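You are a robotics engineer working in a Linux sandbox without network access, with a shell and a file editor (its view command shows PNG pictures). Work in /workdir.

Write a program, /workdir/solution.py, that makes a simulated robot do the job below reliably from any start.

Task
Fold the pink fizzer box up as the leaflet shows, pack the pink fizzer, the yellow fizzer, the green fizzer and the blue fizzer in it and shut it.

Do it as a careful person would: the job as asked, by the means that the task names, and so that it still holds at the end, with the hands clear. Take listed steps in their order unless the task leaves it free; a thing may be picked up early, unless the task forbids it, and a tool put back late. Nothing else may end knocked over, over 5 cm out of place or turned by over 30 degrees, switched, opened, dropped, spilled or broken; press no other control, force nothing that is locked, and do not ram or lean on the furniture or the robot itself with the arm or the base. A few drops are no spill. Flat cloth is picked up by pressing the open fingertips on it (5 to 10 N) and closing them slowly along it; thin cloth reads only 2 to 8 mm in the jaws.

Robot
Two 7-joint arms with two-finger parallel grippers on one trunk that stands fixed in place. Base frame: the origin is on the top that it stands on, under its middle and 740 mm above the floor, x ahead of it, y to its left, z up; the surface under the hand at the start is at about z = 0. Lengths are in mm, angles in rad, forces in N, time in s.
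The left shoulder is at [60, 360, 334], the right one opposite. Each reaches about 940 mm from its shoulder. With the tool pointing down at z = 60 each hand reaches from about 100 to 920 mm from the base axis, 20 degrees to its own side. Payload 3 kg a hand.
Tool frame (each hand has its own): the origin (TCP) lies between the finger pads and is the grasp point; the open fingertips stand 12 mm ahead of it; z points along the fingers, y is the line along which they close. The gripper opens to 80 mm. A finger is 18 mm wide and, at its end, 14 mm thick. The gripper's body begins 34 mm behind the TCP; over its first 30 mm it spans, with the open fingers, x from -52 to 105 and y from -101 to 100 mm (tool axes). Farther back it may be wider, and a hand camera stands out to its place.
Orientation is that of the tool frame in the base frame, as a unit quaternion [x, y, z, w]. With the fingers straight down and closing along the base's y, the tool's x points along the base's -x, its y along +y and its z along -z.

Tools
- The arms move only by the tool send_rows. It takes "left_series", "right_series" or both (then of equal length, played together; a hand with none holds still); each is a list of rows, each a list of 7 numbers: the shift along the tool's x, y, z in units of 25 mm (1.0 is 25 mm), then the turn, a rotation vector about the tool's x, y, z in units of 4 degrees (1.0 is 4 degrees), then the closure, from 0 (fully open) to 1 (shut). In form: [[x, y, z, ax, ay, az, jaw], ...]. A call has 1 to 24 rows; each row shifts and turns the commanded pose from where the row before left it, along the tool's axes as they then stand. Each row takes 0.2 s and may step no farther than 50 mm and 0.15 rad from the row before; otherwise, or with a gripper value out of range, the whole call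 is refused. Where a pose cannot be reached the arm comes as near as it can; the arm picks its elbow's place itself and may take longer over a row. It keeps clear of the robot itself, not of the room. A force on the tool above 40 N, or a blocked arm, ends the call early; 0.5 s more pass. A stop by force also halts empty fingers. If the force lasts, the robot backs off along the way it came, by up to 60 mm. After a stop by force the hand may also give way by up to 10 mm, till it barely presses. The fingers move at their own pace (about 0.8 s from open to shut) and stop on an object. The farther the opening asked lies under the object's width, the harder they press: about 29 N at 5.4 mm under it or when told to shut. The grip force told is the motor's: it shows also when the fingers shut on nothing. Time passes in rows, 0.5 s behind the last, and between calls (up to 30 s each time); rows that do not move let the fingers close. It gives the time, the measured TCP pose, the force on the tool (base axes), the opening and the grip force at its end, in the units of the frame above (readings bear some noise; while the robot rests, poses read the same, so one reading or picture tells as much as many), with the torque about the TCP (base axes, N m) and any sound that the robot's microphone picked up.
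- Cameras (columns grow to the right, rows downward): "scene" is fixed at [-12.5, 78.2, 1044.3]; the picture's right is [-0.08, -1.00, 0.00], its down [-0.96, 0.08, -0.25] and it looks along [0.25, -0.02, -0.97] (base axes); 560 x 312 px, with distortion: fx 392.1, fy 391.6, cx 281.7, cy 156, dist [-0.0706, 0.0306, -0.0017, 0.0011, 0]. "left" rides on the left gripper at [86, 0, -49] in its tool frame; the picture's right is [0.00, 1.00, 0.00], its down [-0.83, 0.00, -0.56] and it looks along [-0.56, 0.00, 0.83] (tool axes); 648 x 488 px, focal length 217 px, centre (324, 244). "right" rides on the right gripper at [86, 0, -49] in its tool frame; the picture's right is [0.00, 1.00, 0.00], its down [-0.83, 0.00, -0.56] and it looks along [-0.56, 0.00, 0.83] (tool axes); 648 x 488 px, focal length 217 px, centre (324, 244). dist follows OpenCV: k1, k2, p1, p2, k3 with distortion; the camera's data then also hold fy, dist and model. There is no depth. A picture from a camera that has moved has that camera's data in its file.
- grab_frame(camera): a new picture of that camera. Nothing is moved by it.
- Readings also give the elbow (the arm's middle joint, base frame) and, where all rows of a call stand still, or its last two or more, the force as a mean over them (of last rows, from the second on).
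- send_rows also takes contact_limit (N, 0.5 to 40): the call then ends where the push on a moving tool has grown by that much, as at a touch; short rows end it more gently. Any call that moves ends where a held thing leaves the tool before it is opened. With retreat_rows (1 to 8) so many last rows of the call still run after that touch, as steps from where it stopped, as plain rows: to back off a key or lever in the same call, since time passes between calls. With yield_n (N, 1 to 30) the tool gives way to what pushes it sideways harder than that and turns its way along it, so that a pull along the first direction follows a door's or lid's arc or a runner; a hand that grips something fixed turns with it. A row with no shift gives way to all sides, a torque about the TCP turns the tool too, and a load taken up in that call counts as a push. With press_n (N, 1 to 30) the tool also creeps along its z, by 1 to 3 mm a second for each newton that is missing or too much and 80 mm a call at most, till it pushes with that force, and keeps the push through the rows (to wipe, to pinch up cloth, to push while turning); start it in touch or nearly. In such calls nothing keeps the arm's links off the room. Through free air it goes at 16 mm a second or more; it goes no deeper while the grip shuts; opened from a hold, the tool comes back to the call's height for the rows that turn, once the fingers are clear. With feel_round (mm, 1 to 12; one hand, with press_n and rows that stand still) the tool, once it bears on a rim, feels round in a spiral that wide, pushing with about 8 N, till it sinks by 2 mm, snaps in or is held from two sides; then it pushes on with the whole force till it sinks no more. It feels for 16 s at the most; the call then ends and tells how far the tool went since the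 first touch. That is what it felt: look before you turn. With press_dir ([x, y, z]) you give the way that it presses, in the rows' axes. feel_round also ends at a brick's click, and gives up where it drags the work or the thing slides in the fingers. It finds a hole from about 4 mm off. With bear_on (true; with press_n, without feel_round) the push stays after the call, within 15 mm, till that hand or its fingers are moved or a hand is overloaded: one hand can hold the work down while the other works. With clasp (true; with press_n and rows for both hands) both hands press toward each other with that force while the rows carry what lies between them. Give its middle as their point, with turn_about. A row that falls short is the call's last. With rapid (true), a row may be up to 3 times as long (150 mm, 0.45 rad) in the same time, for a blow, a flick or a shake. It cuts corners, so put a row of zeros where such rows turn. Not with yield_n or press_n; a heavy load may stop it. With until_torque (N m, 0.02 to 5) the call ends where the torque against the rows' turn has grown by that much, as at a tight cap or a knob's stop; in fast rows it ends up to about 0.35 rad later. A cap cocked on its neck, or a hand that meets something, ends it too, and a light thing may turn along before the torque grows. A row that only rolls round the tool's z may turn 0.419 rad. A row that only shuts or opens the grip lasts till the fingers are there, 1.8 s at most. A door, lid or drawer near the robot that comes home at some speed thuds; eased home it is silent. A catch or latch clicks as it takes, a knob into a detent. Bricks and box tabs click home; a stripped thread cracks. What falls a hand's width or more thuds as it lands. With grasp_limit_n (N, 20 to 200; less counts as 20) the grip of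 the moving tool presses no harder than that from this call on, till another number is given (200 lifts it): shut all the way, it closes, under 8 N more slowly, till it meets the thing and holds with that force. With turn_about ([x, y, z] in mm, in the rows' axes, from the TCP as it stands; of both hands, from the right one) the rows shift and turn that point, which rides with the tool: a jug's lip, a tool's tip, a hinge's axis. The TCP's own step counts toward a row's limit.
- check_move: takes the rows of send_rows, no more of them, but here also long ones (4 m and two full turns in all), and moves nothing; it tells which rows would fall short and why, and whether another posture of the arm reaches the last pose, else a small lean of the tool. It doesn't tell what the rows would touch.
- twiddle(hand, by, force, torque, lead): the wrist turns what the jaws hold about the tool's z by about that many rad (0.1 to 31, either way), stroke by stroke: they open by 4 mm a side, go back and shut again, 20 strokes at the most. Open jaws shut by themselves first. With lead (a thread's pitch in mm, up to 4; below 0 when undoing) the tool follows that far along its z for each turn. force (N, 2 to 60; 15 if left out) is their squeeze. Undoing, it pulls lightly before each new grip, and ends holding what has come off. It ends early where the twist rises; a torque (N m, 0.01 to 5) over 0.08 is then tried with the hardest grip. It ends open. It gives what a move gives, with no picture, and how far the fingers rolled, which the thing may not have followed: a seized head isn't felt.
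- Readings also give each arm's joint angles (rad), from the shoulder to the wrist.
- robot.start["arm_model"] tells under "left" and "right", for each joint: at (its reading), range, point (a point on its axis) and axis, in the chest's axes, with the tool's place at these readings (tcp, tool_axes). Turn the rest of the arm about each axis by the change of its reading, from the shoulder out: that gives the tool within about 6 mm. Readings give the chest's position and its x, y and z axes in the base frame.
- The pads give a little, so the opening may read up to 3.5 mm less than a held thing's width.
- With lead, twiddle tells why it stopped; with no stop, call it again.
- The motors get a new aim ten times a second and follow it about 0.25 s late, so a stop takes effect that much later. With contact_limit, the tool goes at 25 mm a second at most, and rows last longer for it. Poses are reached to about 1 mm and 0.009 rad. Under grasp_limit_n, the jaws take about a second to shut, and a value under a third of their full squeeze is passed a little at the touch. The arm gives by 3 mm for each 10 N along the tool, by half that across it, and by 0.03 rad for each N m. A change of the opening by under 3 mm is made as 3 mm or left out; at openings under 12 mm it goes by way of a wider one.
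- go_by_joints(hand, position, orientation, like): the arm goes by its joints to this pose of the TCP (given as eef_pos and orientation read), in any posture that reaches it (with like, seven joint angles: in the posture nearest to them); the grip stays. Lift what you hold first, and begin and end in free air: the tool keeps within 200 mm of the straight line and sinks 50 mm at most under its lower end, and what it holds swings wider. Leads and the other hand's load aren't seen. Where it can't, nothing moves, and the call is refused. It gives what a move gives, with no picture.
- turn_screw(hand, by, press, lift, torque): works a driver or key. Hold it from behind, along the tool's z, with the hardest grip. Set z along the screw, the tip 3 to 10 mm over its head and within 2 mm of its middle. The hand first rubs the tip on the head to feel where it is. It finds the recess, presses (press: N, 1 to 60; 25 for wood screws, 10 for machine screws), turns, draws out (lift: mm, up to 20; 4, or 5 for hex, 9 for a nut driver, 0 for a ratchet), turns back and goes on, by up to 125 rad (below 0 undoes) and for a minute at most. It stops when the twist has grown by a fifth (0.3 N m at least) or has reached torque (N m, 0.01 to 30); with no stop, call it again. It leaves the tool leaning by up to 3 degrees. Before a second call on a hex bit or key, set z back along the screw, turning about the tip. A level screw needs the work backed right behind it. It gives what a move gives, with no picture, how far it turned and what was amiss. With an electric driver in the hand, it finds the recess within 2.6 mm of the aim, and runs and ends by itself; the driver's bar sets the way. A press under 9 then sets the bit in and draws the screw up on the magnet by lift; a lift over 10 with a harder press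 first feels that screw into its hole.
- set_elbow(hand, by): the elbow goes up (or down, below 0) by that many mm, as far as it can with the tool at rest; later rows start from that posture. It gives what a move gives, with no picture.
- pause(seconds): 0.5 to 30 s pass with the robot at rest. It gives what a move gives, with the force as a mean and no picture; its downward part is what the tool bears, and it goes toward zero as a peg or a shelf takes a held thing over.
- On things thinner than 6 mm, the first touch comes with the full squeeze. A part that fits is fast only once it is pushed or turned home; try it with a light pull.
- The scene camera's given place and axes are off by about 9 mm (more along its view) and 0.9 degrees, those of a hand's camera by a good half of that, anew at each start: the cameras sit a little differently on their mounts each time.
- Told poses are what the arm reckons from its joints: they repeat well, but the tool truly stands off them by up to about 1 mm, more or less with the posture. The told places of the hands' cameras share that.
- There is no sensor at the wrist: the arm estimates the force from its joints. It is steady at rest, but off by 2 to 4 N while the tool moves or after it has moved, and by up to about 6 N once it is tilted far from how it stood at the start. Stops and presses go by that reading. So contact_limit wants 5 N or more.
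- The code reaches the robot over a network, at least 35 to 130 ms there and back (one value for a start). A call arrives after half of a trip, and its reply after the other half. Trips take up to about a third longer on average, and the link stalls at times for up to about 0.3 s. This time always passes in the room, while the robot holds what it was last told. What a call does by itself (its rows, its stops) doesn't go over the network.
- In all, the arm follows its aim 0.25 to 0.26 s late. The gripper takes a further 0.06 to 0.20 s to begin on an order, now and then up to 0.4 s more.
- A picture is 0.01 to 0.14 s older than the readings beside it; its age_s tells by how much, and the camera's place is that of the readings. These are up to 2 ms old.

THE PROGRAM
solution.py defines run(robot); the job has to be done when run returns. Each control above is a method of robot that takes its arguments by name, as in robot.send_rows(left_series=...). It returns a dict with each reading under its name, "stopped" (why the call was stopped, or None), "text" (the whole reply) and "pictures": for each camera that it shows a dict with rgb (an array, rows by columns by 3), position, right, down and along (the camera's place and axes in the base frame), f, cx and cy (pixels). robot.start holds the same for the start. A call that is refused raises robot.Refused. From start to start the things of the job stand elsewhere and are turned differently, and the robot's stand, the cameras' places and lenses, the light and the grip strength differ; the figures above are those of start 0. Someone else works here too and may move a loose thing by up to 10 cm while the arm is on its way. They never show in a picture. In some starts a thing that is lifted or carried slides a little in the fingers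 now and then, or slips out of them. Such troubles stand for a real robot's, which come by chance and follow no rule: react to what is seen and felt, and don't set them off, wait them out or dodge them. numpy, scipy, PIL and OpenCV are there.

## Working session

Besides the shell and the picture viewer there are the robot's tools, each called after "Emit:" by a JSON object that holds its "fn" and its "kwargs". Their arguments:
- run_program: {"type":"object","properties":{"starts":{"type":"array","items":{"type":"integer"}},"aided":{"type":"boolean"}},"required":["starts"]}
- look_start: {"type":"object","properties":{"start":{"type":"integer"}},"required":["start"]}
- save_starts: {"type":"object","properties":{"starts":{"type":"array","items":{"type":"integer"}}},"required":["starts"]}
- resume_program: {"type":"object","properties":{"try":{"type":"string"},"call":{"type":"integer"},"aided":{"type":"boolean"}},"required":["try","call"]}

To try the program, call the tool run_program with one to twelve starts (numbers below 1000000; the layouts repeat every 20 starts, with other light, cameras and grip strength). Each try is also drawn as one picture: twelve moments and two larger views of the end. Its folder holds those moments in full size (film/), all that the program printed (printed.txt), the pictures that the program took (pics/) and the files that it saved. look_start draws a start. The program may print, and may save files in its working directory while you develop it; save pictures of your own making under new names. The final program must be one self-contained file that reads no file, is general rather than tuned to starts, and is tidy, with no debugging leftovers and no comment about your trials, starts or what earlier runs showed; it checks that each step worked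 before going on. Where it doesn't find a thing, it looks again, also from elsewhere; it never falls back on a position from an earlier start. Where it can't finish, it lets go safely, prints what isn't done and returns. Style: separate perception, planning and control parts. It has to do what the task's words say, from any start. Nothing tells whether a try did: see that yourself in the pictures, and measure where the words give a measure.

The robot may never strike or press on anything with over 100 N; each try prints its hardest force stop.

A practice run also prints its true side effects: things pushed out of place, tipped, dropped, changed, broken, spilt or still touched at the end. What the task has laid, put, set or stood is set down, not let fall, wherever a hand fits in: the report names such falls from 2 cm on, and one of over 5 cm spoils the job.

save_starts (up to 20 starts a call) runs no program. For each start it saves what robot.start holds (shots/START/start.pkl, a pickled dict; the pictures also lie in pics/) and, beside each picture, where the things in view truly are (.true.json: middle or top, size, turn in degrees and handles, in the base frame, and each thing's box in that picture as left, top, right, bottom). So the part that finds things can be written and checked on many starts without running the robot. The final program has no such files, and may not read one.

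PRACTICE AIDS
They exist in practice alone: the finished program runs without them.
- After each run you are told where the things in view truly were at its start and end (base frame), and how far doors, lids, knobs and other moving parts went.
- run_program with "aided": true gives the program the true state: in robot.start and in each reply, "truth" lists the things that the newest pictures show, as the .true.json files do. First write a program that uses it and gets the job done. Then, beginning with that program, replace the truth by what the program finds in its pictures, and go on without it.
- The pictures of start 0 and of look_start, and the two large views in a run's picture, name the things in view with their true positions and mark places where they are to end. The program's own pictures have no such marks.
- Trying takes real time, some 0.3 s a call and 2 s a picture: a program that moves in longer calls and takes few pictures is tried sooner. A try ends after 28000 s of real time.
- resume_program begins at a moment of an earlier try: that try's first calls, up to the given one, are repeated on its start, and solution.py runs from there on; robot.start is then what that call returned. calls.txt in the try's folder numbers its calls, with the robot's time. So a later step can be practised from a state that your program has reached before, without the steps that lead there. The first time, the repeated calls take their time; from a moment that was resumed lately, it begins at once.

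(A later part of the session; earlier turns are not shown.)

```bash
cd /workdir; cat src/30_planning.py; cat dev/mk dev/shim.py dev/f0.py dev/f2.py dev/tail.py dev/tr
```

```text
# ======================================================================================
# Planning: which hand does what and in which posture, and where the box should lie
# ======================================================================================

TRAVEL_HEIGHT = 250.0
WATCH = {"left": tool_at((350, 130, TRAVEL_HEIGHT), 90, -15),
         "right": tool_at((400, -220, TRAVEL_HEIGHT), -90, -15)}
SURVEY = [{hand: tool_at((x, y * side - 20, 340), camera * side, -18) for hand, side in OWN_SIDE.items()}
          for x, y, camera in ((400, 230, 180), (380, 190, 90), (410, 200, 10))]
ASIDE = {hand: tool_at((330, 330 * side, 400), 90 * side) for hand, side in OWN_SIDE.items()}
AWAY = {hand: tool_at((340, 640 * side, 400), 90 * side) for hand, side in OWN_SIDE.items()}

# Until the table has been seen, its far part counts as taken up to the leaflet's height.
UNSEEN = [(x, y, z) for y in range(-700, 800, 25) for x in range(500, 701, 25)
          for z in np.arange(LEAFLET[2], 600 if x == 700 else 270, 25)]


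class Trouble(Exception):
    """A step could not be planned or did not go as planned."""


def manners(spins=(0, 180), leans=(0,)):
    """Ways of holding the hand, turned and leant about its fingertips, that do the same work."""
    return [Pose((0, 0, TIP - 6.5 * abs(sind(lean))), turn(UP, spin) @ turn((0, 1, 0), lean))
            @ Pose((0, 0, -TIP)) for spin in spins for lean in leans]


def held(pose, manner):
    return (pose @ manner).opened(pose.width)


def entry_over(hand, pose, alone):
    """Where a hand travels to before it comes down to a pose: above it, and away from the shoulders."""
    x, y, z = pose.p * (1, OWN_SIDE[hand], 1)
    if z >= TRAVEL_HEIGHT:
        return pose
    inward = np.clip(255 - np.hypot(x - 60, y + 360), 25, 75) * OWN_SIDE[hand]
    return pose.raised_to(TRAVEL_HEIGHT).moved(alone * np.clip(280 - x, 0, 90), inward)


@dataclass
class Role:
    """One hand's part in a step: its key poses, in a frame that is fixed to the box."""

    frame: Pose
    keys: list
    manners: list = field(default_factory=manners)
    hand_gap: float = 10.0      # how near this hand may come to the other hand


@dataclass
class Course:
    """One way for one arm to play a role."""

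    hand: str
    manner: Pose
    entry: Pose
    posture: np.ndarray     # at the entry
    spheres: np.ndarray     # by pose: the entry, halfway down, then the role's keys
    merit: float


def goals_of(cast):
    return {course.hand: (course.entry, course.posture) for course in cast}


def arm_gaps(first, second, hand_gap=np.inf):
    """The least gap between two arms for each pair of their sphere sets.

    The two hands themselves don't count as long as they stay `hand_gap` apart.
    """
    a, b = first.reshape(-1, 3), second.reshape(-1, 3)
    squares = (a * a).sum(1)[:, None] + (b * b).sum(1) - 2 * a @ b.T
    count, links = len(Arm.RADII), len(Arm.LINKS)
    gaps = np.sqrt(np.abs(squares)).reshape(-1, count, len(b) // count, count)
    gaps -= (Arm.RADII[:, None] + Arm.RADII)[:, None]
    hands = gaps[:, links:, :, links:]
    hands[hands > hand_gap] = np.inf
    return gaps.min(1).min(-1).reshape(first.shape[:-2] + second.shape[:-2])


class Planner:
    def __init__(self, start):
        self.arms = {hand: Arm(hand, start) for hand in HANDS}
        self.watching = {hand: self.easy_posture(hand, WATCH[hand]) for hand in HANDS}
        self.aside = {hand: self.easy_posture(hand, ASIDE[hand]) for hand in HANDS}
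        self.failed = []        # courses that the robot could not follow
        self.set_obstacles(UNSEEN)

    def set_obstacles(self, points):
        """Takes the surface points of all that must not be touched; adds the trunk."""
        self.obstacles = cKDTree(np.vstack([points, TRUNK]))
        self.idle = {hand: [replace(course, merit=course.merit - 60 * i)
                            for i, pose in enumerate((WATCH, ASIDE, AWAY))
                            for course in self.courses(hand, [pose[hand]], [Pose()])] for hand in HANDS}

    def clearance(self, spheres):
        distance = self.obstacles.query(spheres, distance_upper_bound=120)[0]
        return (distance - Arm.RADII).min(-1)

    def courses(self, hand, keys, choices, spare=0, alone=True):
        """The best ways for an arm to go through these poses, in any of these manners."""
        arm, entry = self.arms[hand], entry_over(hand, keys[0], alone)
        starts = []
        for manner in choices:
            if any(course.hand == hand and np.linalg.norm(course.entry.p - entry.p) < 20
                   and np.linalg.norm(spin_between(course.entry, held(entry, manner))) < 0.1
                   for course in self.failed):
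                continue
            q = arm.postures(held(entry, manner), 90)
            q = q[(abs(q[:, 0] - 0.8) < 1.7) & (abs(q[:, 2]) < 1.3) & (abs(q[:, 4]) < 1.75)
                  & (arm.margin(q) > 0.22 + 0.02 * spare)]
            starts += [(manner, posture) for posture in q[::1 + len(q) // 8]]
        if not starts:
            return []
        poses = [entry, Pose((entry.p + keys[0].p) / 2, entry.R)] + keys
        offsets = np.array([manner.p for manner, _ in starts])
        track = [np.array([posture for _, posture in starts])]
        for a, b in zip(poses, poses[1:]):
            track.append(arm.follow(track[-1], b.apply(offsets) - a.apply(offsets), spin_between(a, b)))
        track = np.array(track)
        spheres = arm.spheres(track).astype(np.float32)
        margin, room = arm.margin(track).min(0), self.clearance(spheres).min(0)
        heights = (spheres[..., 2] - Arm.RADII).min(0)
        good = ((margin > 0.12 + 0.07 * spare) & (room > 8 + 6 * spare)
                & (abs(np.diff(track, axis=0)).max((0, 2)) < 1.6) & (track[..., 3].min(0) > 0.85)
                & ((arm.slack(track) > 0.04) | (abs(track[..., 2]) < 0.9)).all(0)
                & (heights[:, :len(Arm.LINKS)].min(1) > 55) & (heights[:, :-2].min(1) > 5))
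        merit = (100 * np.minimum(margin, 0.4) + 0.6 * np.minimum(room, 40)
                 + 100 * np.minimum(arm.slack(track).min(0), 0) - 8 * abs(track[..., [2, 4]]).max(0).sum(1))
        return [Course(hand, manner, held(entry, manner), posture, spheres[:, i], merit[i])
                for i, (manner, posture) in enumerate(starts) if good[i]]

    def cast(self, frame, roles, spare=0):
        """Gives each role a hand and a posture. Returns the two hands' courses, or None.

        The higher `spare`, the more room has to be left to spare.
        """
        casts, hand_gap = [], min(role.hand_gap for role in roles)
        keys = [[frame @ role.frame @ key for key in role.keys] for role in roles]
        for hand in HANDS:
            if len(roles) > 1 and (keys[0][0].p[1] - keys[1][0].p[1]) * OWN_SIDE[hand] < -140:
                continue
            firsts = self.courses(hand, keys[0], roles[0].manners, spare, len(roles) == 1)
            seconds = firsts and (self.idle[OTHER[hand]] if len(roles) == 1 else
                                  self.courses(OTHER[hand], keys[1], roles[1].manners, spare, False))
            if not seconds:
                continue
            a, b = (np.array([course.spheres for course in courses]) for courses in (firsts, seconds))
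            gaps = np.min([arm_gaps(a[:, i], b[:, i], hand_gap) for i in (0, 1, 2, -1)], 0)
            merit = np.add.outer(*([course.merit for course in courses] for courses in (firsts, seconds)))
            hope = np.where(gaps < 12 + 8 * spare, -np.inf, merit + np.minimum(gaps, 70))
            for index in np.argsort(-hope, None)[:min(12, np.isfinite(hope).sum())]:
                i, j = np.unravel_index(index, hope.shape)
                gap = min(gaps[i, j], arm_gaps(a[i, 2:], b[j, 2:], hand_gap).min())
                if gap >= 12 + 8 * spare:
                    casts.append((merit[i, j] + min(gap, 70), (firsts[i], seconds[j])))
        for _, cast in sorted(casts, key=lambda entry: -entry[0])[:4]:
            if self.route(self.watching, goals_of(cast))[1] > 3:
                return cast
        return None

    def suits(self, box, step, spare):
        """Whether a step can be done where the box lies. If it can be had, the place should also
        leave the box room to give way, and be near a station before the first fold."""
        if spare > 0.7 and (self.obstacles.query(box.edge_points(10))[0].min() < 15
                            or max(box.folds.values()) < 10 and apart(box.place, *step.stations) > 100 - 40 * spare):
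            return False
        return self.cast(box.frame, step.roles(box), spare) is not None

    def way_up(self, now, rises):
        """The shifts by which the hands best rise by so much, away from all that is near."""
        sideways = np.array([0 * UP] + [length * heading(azimuth) for length in (35, 80)
                                        for azimuth in range(0, 360, 45)])
        shifts = {hand: sideways * (rises[hand] > 0) + rises[hand] * UP for hand in HANDS}
        postures = {hand: np.tile(now[hand], (len(sideways), 1)) for hand in HANDS}
        merit = -0.1 * np.add.outer(*[np.linalg.norm(sideways, axis=1)] * 2)
        for _ in range(4):
            spheres, room = [], []
            for hand, arm in self.arms.items():
                postures[hand] = arm.follow(postures[hand], shifts[hand] / 4)
                spheres.append(arm.spheres(postures[hand]))
                shoulder = np.linalg.norm(spheres[-1] - self.arms[OTHER[hand]].shoulder, axis=2) - Arm.RADII
                room.append(np.min([self.clearance(spheres[-1]), shoulder.min(1) - 130,
                                    200 * arm.margin(postures[hand]), 20 + 200 * arm.slack(postures[hand])], 0))
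            least = np.minimum(arm_gaps(*spheres), np.minimum.outer(*room))
            merit -= 0.1 * np.maximum(0, 35 - least) ** 2
        best = np.unravel_index(merit.argmax(), merit.shape)
        return {hand: shifts[hand][i] for hand, i in zip(HANDS, best)}

    def easy_posture(self, hand, pose):
        """The posture for a pose in free air with the elbow upright."""
        q = self.arms[hand].postures(pose, 300)
        q = q[(abs(q[:, 0] - 0.8) < 1.9) & (self.arms[hand].margin(q) > 0.22)]
        if not len(q):
            raise Trouble("a pose is out of reach")
        return q[np.argmin(abs(q[:, 2]) + 0.3 * abs(q[:, 4]))]

    def route(self, now, goals, barred=()):
        """Orders the joint moves to `goals` (hand: pose and posture), stepping aside if need be.

        The first move is to none of the `barred` poses. Returns the moves and the least gap.
        """
        direct = [(hand, *goal) for hand, goal in goals.items()]
        aside = [(hand, ASIDE[hand], self.aside[hand]) for hand in goals]
        best = (), -np.inf
        for count in range(len(aside) + 1):
            for first, then in itertools.product(itertools.permutations(aside, count),
                                                 itertools.permutations(direct)):
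                state, least = dict(now), -np.inf if (first + then)[0][1] in barred else np.inf
                for hand, _, posture in first + then:
                    swept = self.arms[hand].spheres(np.linspace(state[hand], posture, 16)[1:])
                    still = self.arms[OTHER[hand]].spheres(state[OTHER[hand]])
                    least = min(least, arm_gaps(swept, still).min(), self.clearance(swept).min())
                    state[hand] = posture
                if least > best[1]:
                    best = first + then, least
            if best[1] > 8:
                break
        return best


def plan_grasps(planner, centre, around, rim, spare):
    """The best few grasps of a fizzer: within an arm's reach, and clear of the points around it.

    The tray's rim is so low that a finger may also come to stand on it.
    """
    around, rim, rated = cKDTree(around), cKDTree(rim), []
    fingers = [(0, sign * y, z) for sign in (1, -1) for y, z in ((35, TIP - 3), (41, -5), (47, -25))]
    for camera, lean in itertools.product(range(0, 360, 15), (0, 16, -16, -30)):
        grasp = tool_at(centre - (3.5 - 0.06 * abs(lean)) * UP, camera, lean, width=56)
        body = around.query(grasp.apply([bead for _, bead, _ in Arm.HAND[:-2]]))[0]
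        room = min(around.query(grasp.apply(fingers))[0].min() - 10,
                   (body - Arm.RADII[len(Arm.LINKS):-2]).min() + 6)
        if room > 8 * spare - 2:
            merits = [course.merit for hand in HANDS for course in
                      planner.courses(hand, [grasp.raised_to(60), grasp.raised_to(80)], [Pose()], spare)]
            if merits:
                rated.append((max(merits) + 6 * min(room, 7) - 0.8 * abs(lean)
                              + 3 * np.clip(rim.query(grasp.apply(fingers))[0].min(), 9, 17), grasp))
    grasps = []
    for _, grasp in sorted(rated, key=lambda entry: -entry[0]):
        if all(grasp.R[:, 0] @ other.R[:, 0] < 0.7 for other in grasps):
            grasps.append(grasp)
    return grasps[:4]


class Floor:
    """The room that the blank has on the table, by its place (x, y, yaw)."""

    LOW, CELL, SHAPE = np.array([-200, -800, 0]), np.array([10, 10, 5]), (110, 170, 72)

    def __init__(self, obstacles, box, margin):
        """Below zero, `margin` lets the blank brush past things. What it covers already counts as free."""
        points, cell = box.placed((0, 0, 0)).edge_points(25), self.CELL[0]
        covers = [np.unique(np.rint(points @ turn(UP, yaw)[:2].T / cell).astype(int), axis=0)
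                  for yaw in range(0, 360, self.CELL[2])]
        taken = np.zeros(self.SHAPE[:2], np.uint8)
        taken[self.cells(obstacles[obstacles[:, 2] < 70])[:2]] = 1
        if margin < 0:
            taken = cv2.erode(np.uint8(ndimage.binary_fill_holes(cv2.dilate(taken, disc(2)))), disc(3))
        i, j, k = self.cells(box.place)
        cv2.fillConvexPoly(taken, cv2.convexHull(np.int32(covers[k][:, ::-1] + (j, i))), 0)
        distance = np.pad(ndimage.distance_transform_edt(1 - taken) * cell, 32)
        self.room = np.dstack([np.min([distance[i:i + self.SHAPE[0], j:j + self.SHAPE[1]] for i, j in cover + 32], 0)
                               for cover in covers])
        self.margin = max(margin, cell)

    def cells(self, places):
        i, j, k = np.moveaxis(np.rint((places - self.LOW) / self.CELL).astype(int), -1, 0)
        return i.clip(0, self.SHAPE[0] - 1), j.clip(0, self.SHAPE[1] - 1), k % self.SHAPE[2]

    def explore(self, place, stations, ways, barred, depth=6):
        """Searches breadth first where the blank gets by sliding along parts of the ways.

        It goes on from the places nearest to the `stations` and from a sample of the others.
        `ways` holds shifts in the blank's own frame, by way and stride; `barred` holds places, each
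        with a mask of the shifts that can't be made near it. Returns the places found and, for
        each, the way and stride of all its slides.
        """
        places, paths, found, trails = np.array([place], float), np.zeros((1, 0, 2), int), [], []
        seen = np.zeros(np.array(self.SHAPE) // 2, bool)
        for _ in range(depth):
            x, y, yaw = places.T[..., None, None]
            ends = np.stack([x + cosd(yaw) * ways[..., 0] - sind(yaw) * ways[..., 1],
                             y + sind(yaw) * ways[..., 0] + cosd(yaw) * ways[..., 1],
                             yaw + ways[..., 2]], -1)
            least = np.minimum(self.margin, self.room[self.cells(places)])[:, None, None]
            clear = np.minimum.accumulate(self.room[self.cells(ends)] >= least, -1)
            clear &= (abs(ends[..., 0] - 360) < 160) & (abs(ends[..., 1]) < 330)
            for near, mask in barred:
                clear[apart(places, near) < (45 if found else 1)] &= ~mask
            stride, origin, way = np.nonzero(np.moveaxis(clear, 2, 0))
            cells = np.ravel_multi_index(np.array(self.cells(ends[origin, way, stride])) // 2, seen.shape)
            cells, new = np.unique(cells, return_index=True)
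            new = new[~seen.flat[cells]]
            seen.flat[cells] = True
            places = ends[origin[new], way[new], stride[new]]
            paths = np.hstack([paths[origin[new]], np.c_[way, stride][new, None]])
            found.append(places)
            trails += list(paths)
            order, beam = np.argsort(apart(places, *stations)), 600000 // ways.size
            order = np.r_[order[:beam], order[beam::1 + len(order) // beam]]
            places, paths = places[order], paths[order]
        return np.vstack(found), trails


def plan_slide(planner, floor, box, steps, slides, spare, patience):
    """The first of the slides that lead to a place where the arms have room for one of the steps, or None.

    It tries so many places at the most, beginning at the steps' stations.
    """
    def playable(slide, at, way=np.zeros((1, 3))):
        return planner.cast(at.frame, replace(slide, way=way).roles(at), min(spare, 0)) is not None

    def roomy(place):
        if apart(place, *cramped) < 12 + 0.25 * len(cramped) or len(cramped) > patience:
            return False
        if any(planner.suits(box.placed(place), step, spare + 0.6) for step in steps):
            return True
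        cramped.append(place)
        return False

    def snag_in(trail):
        at, mask = box, np.zeros(ways.shape[:2], bool)
        for way, stride in trail:
            if not playable(slides[way], at, ways[way, :stride + 1]):
                mask[way, 2 * stride // 3:] = True
                if not playable(slides[way], at):
                    mask[[slide.spot is slides[way].spot for slide in slides]] = True
                return at.place, mask
            at = at.slid(ways[way, stride])
        return None

    ways, stations, cramped, barred = np.array([slide.way for slide in slides]), steps[0].stations, [box.place], []
    while len(barred) < 60:
        places, trails = floor.explore(box.place, stations, ways, barred)
        cost = [70 * len(trail) for trail in trails] + 0.25 * apart(places, box.place) + apart(places, *stations)
        clear = floor.room[floor.cells(places)] >= floor.margin
        best = next((i for i in np.argsort(cost) if clear[i] and roomy(places[i])), None)
        if best is None:
            break
        barred.append(snag_in(trails[best]))
        if barred[-1] is None:
            way, stride = trails[best][0]
            log('   slide',way,stride,'to',places[best],'in',len(trails[best]),'tested',len(cramped),len(barred),'level',spare,floor.margin)  # DEV
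            return replace(slides[way], way=ways[way, :min(stride + 1, 16)])
    return None


def plan_move(planner, box, steps, kinds):
    """One of the steps, or else a slide of the box that makes room for them; with less to spare if need be."""
    for spare, margin, patience in ((0.8, 22, 40), (0.8, 10, 40), (0, 10, 200), (-0.7, -10, 300)):
        for step in steps:
            if planner.suits(box, step, spare):
                return step
        floor = Floor(planner.obstacles.data, box, margin)
        for slides in filter(None, [kind.choices(box) for kind in kinds]):
            slide = plan_slide(planner, floor, box, steps, slides, spare, patience)
            if slide:
                return slide
    raise Trouble("no place was found where the arms have room")


cat src/[1-6]*.py dev/shim.py dev/f0.py dev/$1.py dev/tail.py > solution.py; python3 -m py_compile solution.py
# ---------------------------------------------------------------- development only
import pickle, time, traceback
np.set_printoptions(precision=1,suppress=True,linewidth=200)
LOG=open('log.txt','w')
def log(*a): print(*a,file=LOG,flush=True)
SH={'left side':'Ls','right side':'Rs','left front ear':'LFe','right front ear':'RFe','left back ear':'LBe','right back ear':'RBe','front wall':'fw','wall top':'wt','inner wall':'iw','back wall':'bw','lid':'lid','left lid wing':'Lw','right lid wing':'Rw','lid flap':'fl'}
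CALLS=[]; NC=[0]; TRUTH={}; LOOKS=[]; SHOWN={}
def note(r):
    for t in r.get('truth',[]): TRUTH[t['name']]=t
def true_box():
    t=TRUTH['pink fizzer box']
    return Box(*t['centre'][:2],t['yaw'],{n:TRUTH.get('pink fizzer box '+n,{}).get('now',90. if 'ear' in n and TRUTH.get('pink fizzer box front wall',{}).get('now',0)>80 else 0.) for n in CREASES})
def true_obstacles(T):
    P=[np.array([(730,y,z) for y in range(-700,700,25) for z in range(0,600,25)],float)]
    for n,t in T.items():
        if n.startswith('pink fizzer box') or 'size' not in t: continue
        a,b,h=t['size']; F=on_table(*t['centre'][:2],t['yaw']); h=t['foot_top_z'][1]
        X,Y=[v.ravel() for v in np.meshgrid(np.linspace(-a/2,a/2,int(a/15)+2),np.linspace(-b/2,b/2,41 if h>200 else int(b/15)+2))]
        P.append(F.apply(np.c_[X,Y,h*(1-abs(Y)/(b/2)) if h>200 else h+0*X]))
    c=(576,-122) if T.get('fizzer tray',{'centre':[0,0]})['centre'][1]>480 else (605,-370)
    P+=[np.array(ring((*c,z),r)) for r,z in((105,10),(80,35),(45,50))]
    return np.vstack(P)
def st(tag,*hands,pt=(0,0,12),full=False):
    b=true_box() if 'pink fizzer box' in TRUTH else Box(0,0,0); t=TRUTH.get('pink fizzer box',dict(centre=(0,0,0),yaw=0,tilt=0)); now={SH[n]:round(v) for n,v in b.folds.items()}; now['box']='%d,%d,%d/%d/%d'%(*t['centre'],t['yaw'],t['tilt'])
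    o=['%s=%s'%(k,v) for k,v in now.items() if (SHOWN.get(k)!=v if k=='box' else abs(SHOWN.get(k,0)-v)>1)]; SHOWN.update({k:now[k] for k in now if '%s=%s'%(k,now[k]) in o})
    log(tag,*['%s%s w%.0f F%s'%(h.name[0],h.pose.apply(pt if h is hands[0] else (0,0,12)),h.pose.width,h.force.round().astype(int)) for h in hands],*o)
_call=Drive._call
def call(s,control,**kw):
    NC[0]+=1
    try: _call(s,control,**kw)
    except Halted as e: log('   HALT n=%d'%NC[0],str(e).replace(' out of reach, approached as far as the arm can','')[:100],*[s.force(h).round().astype(int) for h in HANDS if 'force' in str(e)]); raise
    finally:
        note(s.reading); CALLS.append((('rows' if 'left_series' in kw or 'right_series' in kw else 'other'),kw,s.postures(),{h:(s.pose(h).p,s.pose(h).R) for h in HANDS},{h:s.force(h) for h in HANDS},NC[0]))
        for l in s.reading.get('text','').split('\n'):
            if not l.startswith(('left_','right_','chest','time_s','left joints','right joints','stops so','stopped in','left hand','right hand')): log('   !',l.replace(' out of reach, approached as far as the arm can','')[:130])
Drive._call=call
def picture(s,c):
    NC[0]+=1; r=s.robot.grab_frame(camera=c); note(r); p=r['pictures'][c]
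    pickle.dump(dict(hand=c,tag=TAG[0],pic={k:(cv2.imencode('.png',v)[1] if k=='rgb' else v) for k,v in p.items()},truth=dict(TRUTH),seen=[t['name'] for t in r.get('truth',[])],
        reading={k:v for k,v in s.reading.items() if k not in('pictures','truth','text','arm_model')}),SHOTS); SHOTS.flush()
    return p
TAG=['']; SHOTS=open('shots.pkl','wb')
Drive.picture=picture
class TrueEyes:
    def __init__(s,start): note(start)
    def look(s,drive):
        TAG[0]='look'
        pics={c:{k:v for k,v in drive.picture(c).items() if k!='rgb'} for c in HANDS}
        LOOKS.append(dict(pics=pics,truth=dict(TRUTH),reading={k:v for k,v in drive.reading.items() if k not in('pictures','truth','text')})); pickle.dump(LOOKS,open('looks.pkl','wb'))
        s.obstacles=true_obstacles(TRUTH); st('look t=%.0f n=%d'%(drive.reading['time_s'],NC[0]),full=True)
        s.fizzers={c:np.array(TRUTH[c+' fizzer']['centre']) for c in COLOURS}; t=TRUTH['fizzer tray']
        s.tray_rim=on_table(*t['centre'][:2],t['yaw']).apply([p for a in range(-78,79,6) for b in(-78,78) for p in((a,b,11),(b,a,11))])
        return true_box()
    def spot(s,drive,hand,c):
        TAG[0]='spot '+c; drive.picture(hand); return np.array(TRUTH[c+' fizzer']['centre'])
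def fz():
    F=true_box().frame.inverse(); log('   fizzers',*['%s%s/%d'%(c[0],F.apply(TRUTH[c+' fizzer']['centre']).round().astype(int),TRUTH[c+' fizzer']['tilt']) for c in COLOURS])
if 'Eyes' not in globals(): Eyes=TrueEyes
def jq(job):
    q=job.drive.postures(); A=job.planner.arms; S={h:A[h].spheres(q[h]) for h in HANDS}
    log('   gap %.0f'%arm_gaps(*S.values()),*['%s m%.2f room %.0f'%(h[0],A[h].margin(q[h]),job.planner.clearance(S[h])) for h in HANDS])
def mn(m):
    y=m.R[:,1]; return 'abcd'[round(np.degrees(np.arctan2(-y[0],y[1]))/90)%4]+('' if m.R[2,2]>.99 else '+-'[int(m.R[2,0]>0)])
def seen(b,sure):
    o='seen n=%d %.2f (%d,%d,%d)'%(NC[0],sure,b.x,b.y,b.yaw%360)
    new={SH[n]:round(v) for n,v in b.folds.items() if abs(v-LAST.get(SH[n],0))>2.5}; LAST.update(new); o+=''.join(' %s=%d'%i for i in new.items())
    if TRUTH:
        T=true_box(); o+=' | err %s'%wrap(b.place-T.place)+''.join(' %s%+d'%(SH[n],b.folds[n]-T.folds[n]) for n in CREASES if abs(b.folds[n]-T.folds[n])>(5 if n!='wall top' else 13))
    log(o)
LAST={}; STATE=None; STATES={}
_look,_survey=Job.look,Job.survey
def save(j):
    e=j.eyes; STATES[NC[0]]=dict(n=NC[0],mounts={h:(m.p,m.R) for h,m in e.mounts.items()},box=(*e.box.place,e.box.folds),tray_rim=e.tray_rim,fixed=e.fixed.astype(np.float32),fizzers=dict(e.fizzers),set_down=set(j.set_down),left=len(j.stages),truth=dict(TRUTH))
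    pickle.dump(STATES,open('states.pkl','wb'))
def look(j,x,f):
    TAG[0]='look'; _look(j,x,f); TAG[0]='hover'; save(j)
    if f: log('   fizzers',*['%s%s'%(c[0],j.eyes.box.frame.inverse().apply(j.eyes.fizzers[c])[:2].round().astype(int)) for c in COLOURS])
def survey(j):
    if STATE: return j.look(j.eyes.box,False)
    TAG[0]='survey'; _survey(j); TAG[0]='hover'; seen(j.eyes.box,1); save(j)
Job.look,Job.survey=look,survey
def restore(j,S):
    e=j.eyes; e.mounts={h:Pose(*m) for h,m in S['mounts'].items()}; e.box=Box(*S['box']); e.tray_rim,e.fixed,e.fizzers,j.set_down=S['tray_rim'],S['fixed'],dict(S['fizzers']),S['set_down']
    e.unsure=set(); j.planner.set_obstacles(e.obstacles)
def resume(j,stages):
    j.stages=stages
    if STATE:
        restore(j,STATE); NC[0]=STATE['n']
        if 'truth' in j.drive.reading: TRUTH.update(STATE['truth'])
        for k in list(stages)[:-STATE['left']]: del stages[k]
    note(j.drive.reading)
MOST_MOVES=3
_run=run
def run(robot):
    try: _run(robot)
    except Exception: log(''.join(traceback.format_exc().splitlines(True)[-5:]))
    pickle.dump(CALLS,open('calls.pkl','wb'))
# troubles of the last batch (or of batch $1)
n=${1:-$(ls -d runs/* | tail -1 | cut -c6-8)}; for d in runs/${n}_*; do echo "#### $d"; grep -v -E "^   (gap|slide|stayed)|as much as was asked|heard: click|left the tool; the" $d/log.txt | grep -E "HALT|TROUBLE|!|GIVE|Error|sight|rocked" | cut -c1-130; done
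```

```bash
cd /workdir; cat src/20_perception.py; ls runs | tail -20
```

```text
# ======================================================================================
# Perception: the box, the fizzers and what stands around them, from the hands' cameras
# ======================================================================================

PINK = np.float32([0.58, -1.0, 0.42])       # weighs a tint so that both grey and wood give zero
WARM = np.float32([1.0, 0.0, -1.0])


def blurred(image, sigma):
    return cv2.GaussianBlur(image.astype(np.float32), (0, 0), sigma)


def disc(radius):
    return cv2.getStructuringElement(cv2.MORPH_ELLIPSE, (2 * radius + 1,) * 2)


def mount_from(error):
    """A camera's true frame within its told one, from a shift and a rotation vector."""
    return Pose(error[:3], turn(error[3:], 1.0))


class View:
    """A picture, sorted into the table's wood, the box's card and other things."""

    def __init__(self, hand, picture, mount):
        self.hand, self.focus, self.centre = hand, picture["f"], np.array([picture["cx"], picture["cy"]])
        self.told = Pose(picture["position"], np.transpose([picture[axis] for axis in ("right", "down", "along")]))
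        self.camera = self.told @ mount
        self.rgb = blurred(picture["rgb"], 0.6)
        tint = self.rgb / (self.rgb.mean(2, keepdims=True) + 6)
        pink, warm = blurred(tint @ PINK, 1.2), blurred(tint @ WARM, 1.2)
        wood = (abs(pink) < 0.1) & (warm > 0.27)
        card = (pink >= 0.1) & (pink < 0.75) & (warm > 0.05)
        self.other = cv2.dilate(cv2.erode(np.uint8(~wood & ~card), disc(3)), disc(6))
        cast, warmth = np.median(np.r_[pink[wood], 0]), np.median(np.r_[warm[wood], 0.5])
        self.wood = np.float32((abs(pink - cast) < 0.075) & (warm > 0.7 * warmth))
        self.pink, self.warm = np.float32(tint @ PINK - cast), warm
        # A tint bleeds into dark pixels. Measured against the nearby card's light instead, it keeps its edges.
        light, weight = self.rgb.mean(2) + 6, self.pink.clip(0.04, 0.3) ** 3
        self.card = self.pink * light * blurred(weight, 1.5) / blurred(light * weight, 1.5)

    def project(self, points):
        local = self.camera.inverse().apply(points)
        return local[..., :2] / np.maximum(local[..., 2:], 5) * self.focus + self.centre

    def sample(self, image, grid, outside=0.0):
        """What an image of this view holds at a grid of points."""
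        return cv2.remap(image, self.project(grid).astype(np.float32), None, cv2.INTER_LINEAR,
                         borderValue=(outside,) * 3)


def _faces():
    """Each face of each panel: the panel's index, six corners, the normal, and its shade when upright."""
    faces = []
    for index, panel in enumerate(BLANK.values()):
        low, high = (np.pad(panel.outline, ((0, 0), (0, 1)), constant_values=z) for z in (0, CARD))
        hinges = [panel] + [other for other in BLANK.values() if BLANK.get(other.parent) is panel]
        sides = [(low, -UP, 105), (high, UP, 125)]
        for i in range(len(low)):
            normal = np.cross(low[i] - low[i - 1], UP)
            creased = any(abs(hinge.frame.inverse().apply(low[[i - 1, i]])[:, 0]).max() < 1 for hinge in hinges)
            sides.append((np.array([low[i - 1], low[i], high[i], high[i - 1]]),
                          normal / np.linalg.norm(normal), 100 if creased else 25))
        faces += [(index, np.pad(corners, ((0, 6 - len(corners)), (0, 0)), "edge"), normal, pink)
                  for corners, normal, pink in sides]
    return [np.array(column) for column in zip(*faces)]


class Patch:
    """The part of a view around the box, to be compared with drawings of the box."""

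    PANELS, CORNERS, NORMALS, SHADES = _faces()

    def __init__(self, view, boxes, grain):
        """`grain` is the size in mm that a pixel should at least have on the box."""
        points = np.vstack([shape.edge_points(60) for box in boxes for shape in (box, Box(*box.place))])
        pixels, size = view.project(points), view.pink.shape[::-1]
        self.low = (pixels.min(0) - 30).clip(0, np.subtract(size, 40)).astype(int)
        high = (pixels.max(0) + 30).clip(self.low + 40, size).astype(int)
        zoom = min(1, np.linalg.norm(points - view.camera.p, axis=1).min() / view.focus / grain)
        self.view, self.size = view, np.rint((high - self.low) * zoom).astype(int)
        self.zoom = self.size / (high - self.low)
        pink, other = (cv2.resize(np.float32(image[self.low[1]:high[1], self.low[0]:high[0]]), self.size,
                                  interpolation=cv2.INTER_AREA) for image in (view.card, view.other))
        self.known = other < 0.5
        level = np.median(np.r_[pink[self.known & (pink > 0.14)], 0.25])
        self.pink = blurred((pink / level).clip(-0.3, 1.5), 0.6)

    @classmethod
    def faces(cls, box):
        """The corners, normals and shades of the box's faces, the lowest first."""
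        placements = box.placements().values()
        R = np.array([placement.R for placement in placements])[cls.PANELS]
        corners = (cls.CORNERS @ np.swapaxes(R, 1, 2)
                   + np.array([placement.p for placement in placements])[cls.PANELS, None])
        normals = (R @ cls.NORMALS[..., None])[..., 0]
        shades = cls.SHADES - (cls.SHADES - 100).clip(0) * normals[:, 2] ** 2
        order = np.argsort(corners[..., 2].max(1))
        return corners[order], normals[order], shades[order]

    def drawing(self, faces):
        corners, normals, shades = faces
        facing = ((self.view.camera.p - corners[:, 0]) * normals).sum(1) > 0
        pixels = (self.view.project(corners[facing]) - self.low + 0.5) * 3 * self.zoom - 0.5
        canvas = np.zeros(3 * self.size[::-1], np.uint8)
        for polygon, shade in zip(np.rint(16 * pixels).astype(np.int32), shades[facing]):
            cv2.fillConvexPoly(canvas, polygon, shade, shift=4)
        return blurred(cv2.blur(canvas, (3, 3))[1::3, 1::3], 1.0) / 100

    def misfit(self, faces):
        """Edges count in full, whole areas less: their shade depends on the light."""
        difference = (self.drawing(faces) - self.pink) * self.known
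        return (difference - 0.65 * cv2.blur(difference, (11, 11)))[self.known]


def misfit(patches, box):
    faces = Patch.faces(box)
    return np.concatenate([patch.misfit(faces) for patch in patches])


def descend(residuals, values, steps, rounds):
    """Gauss-Newton descent with differences over these steps."""
    errors = residuals(values)
    for sign in (-1) ** np.arange(rounds):
        slopes = np.array([sign * (residuals(values + sign * step) - errors) for step in np.diag(steps)])
        move = -steps * np.linalg.solve(slopes @ slopes.T + 0.01 * np.eye(len(steps)), slopes @ errors)
        trials = [(values + part * move, residuals(values + part * move)) for part in (0.5, 1, 2, 4)]
        values, errors = min([(values, errors)] + trials, key=lambda trial: trial[1] @ trial[1])
    return values


def calibrate(views, box):
    """The blank's place and the cameras' mounts that best explain views from several sides."""
    spread, points, sights = np.array([3.0] * 3 + [0.35] * 3), box.edge_points(20), []
    for view in views:
        def unlike(error):
            view.camera = view.told @ mount_from(error)
            return np.r_[misfit([patch], box), np.float32(0.1 * error / spread)]

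        error = 0 * spread
        for grain in (5, 1.5):
            patch = Patch(view, [box], grain)
            error = descend(unlike, error, 0.3 * grain * spread * (1, 1, 2, 1, 1, 2), 5)
        unlike(error)
        seen = points[view.sample(view.other, points[None], 1)[0] == 0]
        sights.append((view, box.frame.inverse().apply(seen), view.project(seen)))

    def mounts(values):
        return dict(zip(HANDS, map(mount_from, values[3:].reshape(2, 6) * spread)))

    def offsets(values):
        for view in views:
            view.camera = view.told @ mounts(values)[view.hand]
        return np.concatenate([values[3:]] + [(view.project(on_table(*values[:3]).apply(seen)) - pixels).ravel()
                                              for view, seen, pixels in sights])

    values = least_squares(offsets, np.r_[box.place, np.zeros(12)]).x
    offsets(values)
    return box.placed(values[:3]), mounts(values)


class Ground:
    """Maps of the table seen from above, with x along their first axis."""

    LOW, HIGH = np.array([-100, -750]), np.array([900, 850])

    def __init__(self, cell):
        self.cell = cell
        self.grid = np.dstack(np.meshgrid(*map(np.arange, self.LOW, self.HIGH, (cell, cell)), 0.0, indexing="ij"))

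    def wood(self, views, height=0.0):
        """Where some view sees the bare table through a cell at this height."""
        return np.max([view.sample(view.wood, self.grid + height * UP) for view in views], 0)

    def match(self, layers, yaws, bias=0.0):
        """The place at which a pattern scores best, and that score.

        Each layer is a map and the pattern's points that are to lie on its high values.
        """
        rows, columns = self.grid.shape[:2]
        reach, best = 320 // self.cell, (-np.inf, None)
        layers = [(np.pad(np.float32(image), reach), np.array(points)) for image, points in layers]
        for yaw in yaws:
            score = sum(image[i:i + rows, j:j + columns] for image, points in layers for i, j in
                        np.rint(points[:, :2] @ turn(UP, -yaw)[:2, :2] / self.cell).astype(int) + reach)
            score = score / sum(len(points) for _, points in layers) + bias
            if score.max() > best[0]:
                best = score.max(), (*self.grid.reshape(-1, 3)[score.argmax(), :2], yaw)
        return best[::-1]


def search_box(views, box, yaws):
    """The box at the place where its panels lie on pink, with wood all around."""
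    ground, points = Ground(8), []
    for name, placement in box.placed((0, 0, 0)).placements().items():
        corners = np.pad(BLANK[name].outline, ((0, 0), (0, 1)))
        rim = np.vstack([corners, (corners + np.roll(corners, 1, 0)) / 2])
        points.append(placement.apply(0.8 * rim + 0.2 * corners.mean(0)))
    points, edges = np.vstack(points), box.placed((0, 0, 0)).edge_points(10)
    around = ring(points.mean(0), 300, 8)
    nearest = edges[cKDTree(edges[:, :2]).query(around[:, :2])[1]]
    around = nearest + 20 * (around - nearest) / np.linalg.norm((around - nearest)[:, :2], axis=1)[:, None]
    levels, layers = np.rint(points[:, 2] / 14) * 14, [(2 * ground.wood(views) - 1, around)]
    votes = [np.dstack([(view.pink / 0.08).clip(0, 2) - 1, np.ones_like(view.pink)]) * (view.other == 0)[..., None]
             for view in views]
    for level in np.unique(levels):
        total = sum(view.sample(np.float32(vote), ground.grid + level * UP) for view, vote in zip(views, votes))
        layers.append(((total[..., 0] + 0.02) / (total[..., 1] + 0.1), points[levels == level]))
    return box.placed(ground.match(layers, yaws)[0])


class Fit:
    """Fits the box's place and folds to some views. What they don't show stays as in a guess."""

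    STEPS = np.array([0.6, 0.6, 0.25] + [{"back wall": 0.3, "lid": 0.3, "front wall": 0.6}.get(name, 1.2)
                                         for name in CREASES])

    def __init__(self, patches, guess):
        self.patches, self.guess = patches, np.r_[guess.place, [guess.folds[name] for name in CREASES]]
        self.values = self.guess
        self.trust = [1.0 if "ear" in name and guess.folds[BLANK[name].parent] < 45 else 0.25 for name in CREASES]

    @staticmethod
    def box_of(values):
        return Box(*values[:3], dict(zip(CREASES, values[3:])))

    @property
    def box(self):
        return self.box_of(self.values)

    def residuals(self, values):
        change = (values - self.guess)[3:]
        doubt = self.trust * change / (1 + (change / 12) ** 2) ** 0.4
        return np.r_[misfit(self.patches, self.box_of(values)), np.float32(doubt),
                     np.float32(np.minimum(values[3:], 0))]

    def cost(self, values):
        return np.square(self.residuals(values)).sum()

    def settle(self, grain):
        folds = self.values[3:]
        self.values = np.r_[descend(lambda place: self.residuals(np.r_[place, folds]), self.values[:3],
                                    grain * self.STEPS[:3], 4), folds]

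    def refine(self, grain, rounds):
        self.values = descend(self.residuals, self.values, grain * self.STEPS, rounds)

    def sweep(self):
        """Tries each crease over its whole range, with the next panel following or not."""
        for i, name in enumerate(CREASES, 3):
            alone = np.eye(len(self.values))[i]
            onward = [0] * 3 + [BLANK[other].parent == name and BLANK[other].azimuth == BLANK[name].azimuth
                                for other in CREASES]
            self.values = min([self.values] + [self.values + (angle - self.values[i]) * way
                                               for way in np.unique([alone, alone - onward], axis=0)
                                               for angle in range(0, 113, 8)], key=self.cost)


def settled(views, guesses):
    """Rough fits of the guesses' places, the best first."""
    patches = [Patch(view, guesses, 3.5) for view in views]
    fits = [Fit(patches, guess) for guess in guesses]
    for fit in fits:
        fit.settle(6)
    return sorted(fits, key=lambda fit: fit.cost(fit.values))


def fit_box(views, guesses):
    """The box that matches the views best, starting from the most promising guesses."""
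    fits, fine = settled(views, guesses), [Patch(view, guesses, 1.2) for view in views]
    rivals = [fit for fit in fits if abs(fit.values - fits[0].values).max() > 10
              and fit.cost(fit.values) < 2 * fits[0].cost(fits[0].values)]
    fits = fits[:1] + rivals[:2]
    for fit in fits:
        for _ in range(2):
            fit.refine(3.5, 3)
            fit.sweep()
        fit.patches = fine
        fit.refine(1.5, 4)
    best = min(fits, key=lambda fit: fit.cost(fit.values))
    changed = abs(best.values - best.guess) > np.r_[0, 0, 0, 2 * Fit.STEPS[3:]]
    return Fit.box_of(np.where(changed, best.values, best.guess))


def agreement(views, box):
    """The share of the box's outline along which the views show pink inside and none outside."""
    confirmed = []
    for view in views:
        patch = Patch(view, [box], 2.0)
        inside = np.uint8(patch.drawing(Patch.faces(box)) > 0.5)
        outline = cv2.morphologyEx(cv2.morphologyEx(inside, cv2.MORPH_CLOSE, disc(3)), cv2.MORPH_GRADIENT, disc(1))
        edge = (cv2.dilate(patch.pink, disc(3)) > 0.55) & (cv2.erode(patch.pink, disc(3)) < 0.45)
        confirmed += list(edge[(outline > 0) & patch.known])
    return sum(confirmed) / (len(confirmed) + 20)


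TINTS = {"pink": (0.24, 0.28), "yellow": (-0.14, 0.48), "green": (-0.22, -0.05), "blue": (-0.03, -0.4)}


def find_fizzer(views, colour, grid, weights):
    """The point of a grid where a round top of this colour stands out most, and by how much."""
    scores = []
    for view in views:
        unlike = ((view.pink - TINTS[colour][0]) / 0.11) ** 2 + ((view.warm - TINTS[colour][1]) / 0.27) ** 2
        likeness, light = (view.sample(np.float32(image), grid, np.nan)
                           for image in (1 / (1 + unlike**2), view.rgb.mean(2) + 6))
        top, cell = np.log(light * (0.2 + likeness)), grid[1, 0, 0] - grid[0, 0, 0]

        def around(image, radius):
            return np.array([np.roll(image, shift, (0, 1))
                             for shift in np.rint(ring(0, radius / cell)[:, :2]).astype(int)])

        rim = np.nan_to_num(around(top, FIZZER_RADIUS - 3) - around(top, FIZZER_RADIUS + 2))
        filled = np.nan_to_num(around(likeness, 13)).mean(0)
        scores.append(np.tanh(rim / 0.15).mean(0) * (filled / 0.7).clip(0, 1) + 0.1 * rim.clip(-1, 1).mean(0))
    score = blurred(np.max(scores, 0), 0.7) * weights
    return grid.reshape(-1, 3)[score.argmax()], score.max()


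def find_tray(views, near):
    """Points of the tray's rim, or none."""
    ground = Ground(4)
    edge = np.array([point for a in np.linspace(-1, 1, 29) for b in (-1, 1) for point in ((a, b, 0), (b, a, 0))])
    wood, straight = ground.wood(views, 9), edge[12:-12:3]
    place, score = ground.match([(1 - wood, 76 * straight), (wood, 85 * straight)], range(0, 90, 3),
                                -1.0 * (np.linalg.norm(ground.grid - near, axis=2) > 160))
    return on_table(*place).apply(78 * edge + 11 * UP) if score > 0.8 else None


def find_leaflet(views):
    """Surface points of the leaflet, which stands like a tent beyond the box."""
    length, depth, height = LEAFLET
    ground = Ground(5)
    wood = ground.wood(views)
    paper = np.max([view.sample(view.rgb.mean(2) / view.rgb.mean() * view.other, ground.grid + 30 * UP)
                    for view in views], 0).clip(0, 1.2)

    def outline(outward):
        return ([(-outward, y) for y in np.linspace(10 - length / 2, length / 2 - 10, 12)]
                + [(x, side * (length / 2 + outward)) for x in range(10, 100, 20) for side in (1, -1)])

    place, score = ground.match([(wood, outline(6)), (1 - wood, outline(-6)), (paper, outline(-11)[:12])],
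                                range(-60, 61, 2))
    points = [(x * depth, y * length, height * (1 - abs(2 * x - 1)))
              for x in np.linspace(0, 1, 41) for y in np.linspace(-0.51, 0.51, 30)]
    return on_table(*place).apply(points) if score > 0.8 else None


def find_clutter(views, things, blank):
    """Surface points of the wall behind the table, and of what lies beside the known things or on the blank."""
    ground = Ground(6)
    wood = cv2.morphologyEx(np.uint8(ground.wood(views) > 0.5), cv2.MORPH_OPEN, disc(2))
    labels = ndimage.label(wood)[0]
    wood = np.uint8(labels == 1 + np.bincount(labels.ravel())[1:].argmax())
    table = cv2.erode(cv2.fillConvexPoly(0 * wood, cv2.convexHull(cv2.findNonZero(wood)), 1), disc(3))
    things, blank = (ndimage.binary_fill_holes(cKDTree(points[:, :2]).query(ground.grid[..., :2])[0] < 19)
                     for points in (things, blank))
    covered = np.min([view.sample(view.other, ground.grid, 1) for view in views], 0) > 0
    taken = np.uint8(table & (1 - wood) & ~things & (covered | ~blank) & (ground.grid[..., 0] > 170))
    depth = ndimage.distance_transform_edt(cv2.morphologyEx(taken, cv2.MORPH_OPEN, disc(2))) * ground.cell
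    heaps = (ground.grid + np.minimum(10 + depth, 60)[..., None] * UP)[depth > 0]
    far = np.percentile((ground.grid[..., 0] * wood).max(0)[wood.any(0)], 75)
    return np.vstack([heaps, list(itertools.product([far], range(-700, 800, 25), range(0, 600, 25)))])


class Eyes:
    """What is known of the things on the table."""

    def __init__(self):
        self.mounts = dict.fromkeys(HANDS, Pose())
        self.box = self.tray_rim = self.fixed = None
        self.fizzers = {}
        self.unsure = set(COLOURS)      # the fizzers that have to be seen again

    @property
    def obstacles(self):
        tray = np.linspace(self.tray_rim, self.tray_rim.mean(0), 5, endpoint=False)
        return np.vstack([self.fixed, *tray]
                         + [ring(centre, FIZZER_RADIUS) for colour, centre in self.fizzers.items()
                            if not self.box.holds(centre)])

    def view(self, hand, picture):
        return View(hand, picture, self.mounts[hand])

    def survey(self, views):
        """Finds the flat blank, the cameras' mounts and all else. Tells whether that worked."""
        guesses = [search_box(views, Box(0, 0, 0), range(yaw, yaw + 180, 4)) for yaw in (90, 270)]
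        box = settled(views, guesses)[0].box
        if agreement(views, box) < 0.4:
            return False
        self.box, self.mounts = calibrate(views, box)
        self.fixed = find_leaflet(views)
        if self.fixed is None or agreement(views, self.box) < 0.8 or not self.find_fizzers(views):
            return False
        self.fixed = np.vstack([self.fixed, find_clutter(views, self.obstacles, self.box.edge_points(6))])
        return True

    def find_box(self, views, expected):
        """The box, which may be as expected, as it was or elsewhere, and how sure that is."""
        guesses = [expected, self.box]
        guesses += [search_box(views, box, box.yaw + np.arange(-72, 73, 4)) for box in guesses]
        box = fit_box(views, guesses)
        return box, agreement(views, box)

    def box_has_stayed(self, views):
        box = settled(views, [self.box])[0].box
        log('   stayed', box.place - self.box.place, '%.2f' % agreement(views, box))  # DEV
        return apart(box.place, self.box.place) < 7 and agreement(views, box) > 0.6

    def sight(self, views, colour):
        """Notes a fizzer's centre if the views show it, on this side of the leaflet and the clutter.

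        Less evidence will do near the place where it is thought to lie, most of all off the pink card.
        """
        grid = Ground(2).grid[80:380, 150:750] + (CARD + FIZZER_HEIGHT) * UP
        room = cKDTree(self.fixed[:, :2]).query(grid[..., :2], distance_upper_bound=15)[0] > 15
        weights = 1.0 * np.logical_and.accumulate(room)
        if colour in self.fizzers:
            centre = self.fizzers[colour]
            weights[np.linalg.norm(grid - centre, axis=2) < 18] = (
                1.17 if colour == "pink" and self.box.holds(centre) else 1.35)
        top, score = find_fizzer(views, colour, grid, weights)
        if score < 0.95 and colour in self.unsure: log('   sight', colour, top, '%.2f' % score)  # DEV
        if score > 0.92:
            self.fizzers[colour] = top - FIZZER_HEIGHT / 2 * UP
            self.unsure.discard(colour)

    def find_fizzers(self, views):
        """Notes the fizzers and the tray where the views show them. Tells whether all are known."""
        for colour in COLOURS:
            self.sight(views, colour)
        waiting = [centre for centre in self.fizzers.values() if not self.box.holds(centre)]
        rim = find_tray(views, np.median(waiting, 0)) if waiting else None
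        self.tray_rim = self.tray_rim if rim is None else rim
        return not self.unsure and self.tray_rim is not None

    def move_box(self, box):
        """Takes the box to be there now, with all that was in it."""
        for colour, centre in self.fizzers.items():
            if self.box.holds(centre):
                self.fizzers[colour] = (box.frame @ self.box.frame.inverse()).apply(centre)
        self.box = box


108_start70
108_start72
108_start75
108_start76
108_start77
108_start78
108_start79
109_start82
109_start83
109_start85
109_start86
109_start87
109_start89
109_start91
109_start93
109_start94
109_start95
109_start98
110_start18
110_start38
```

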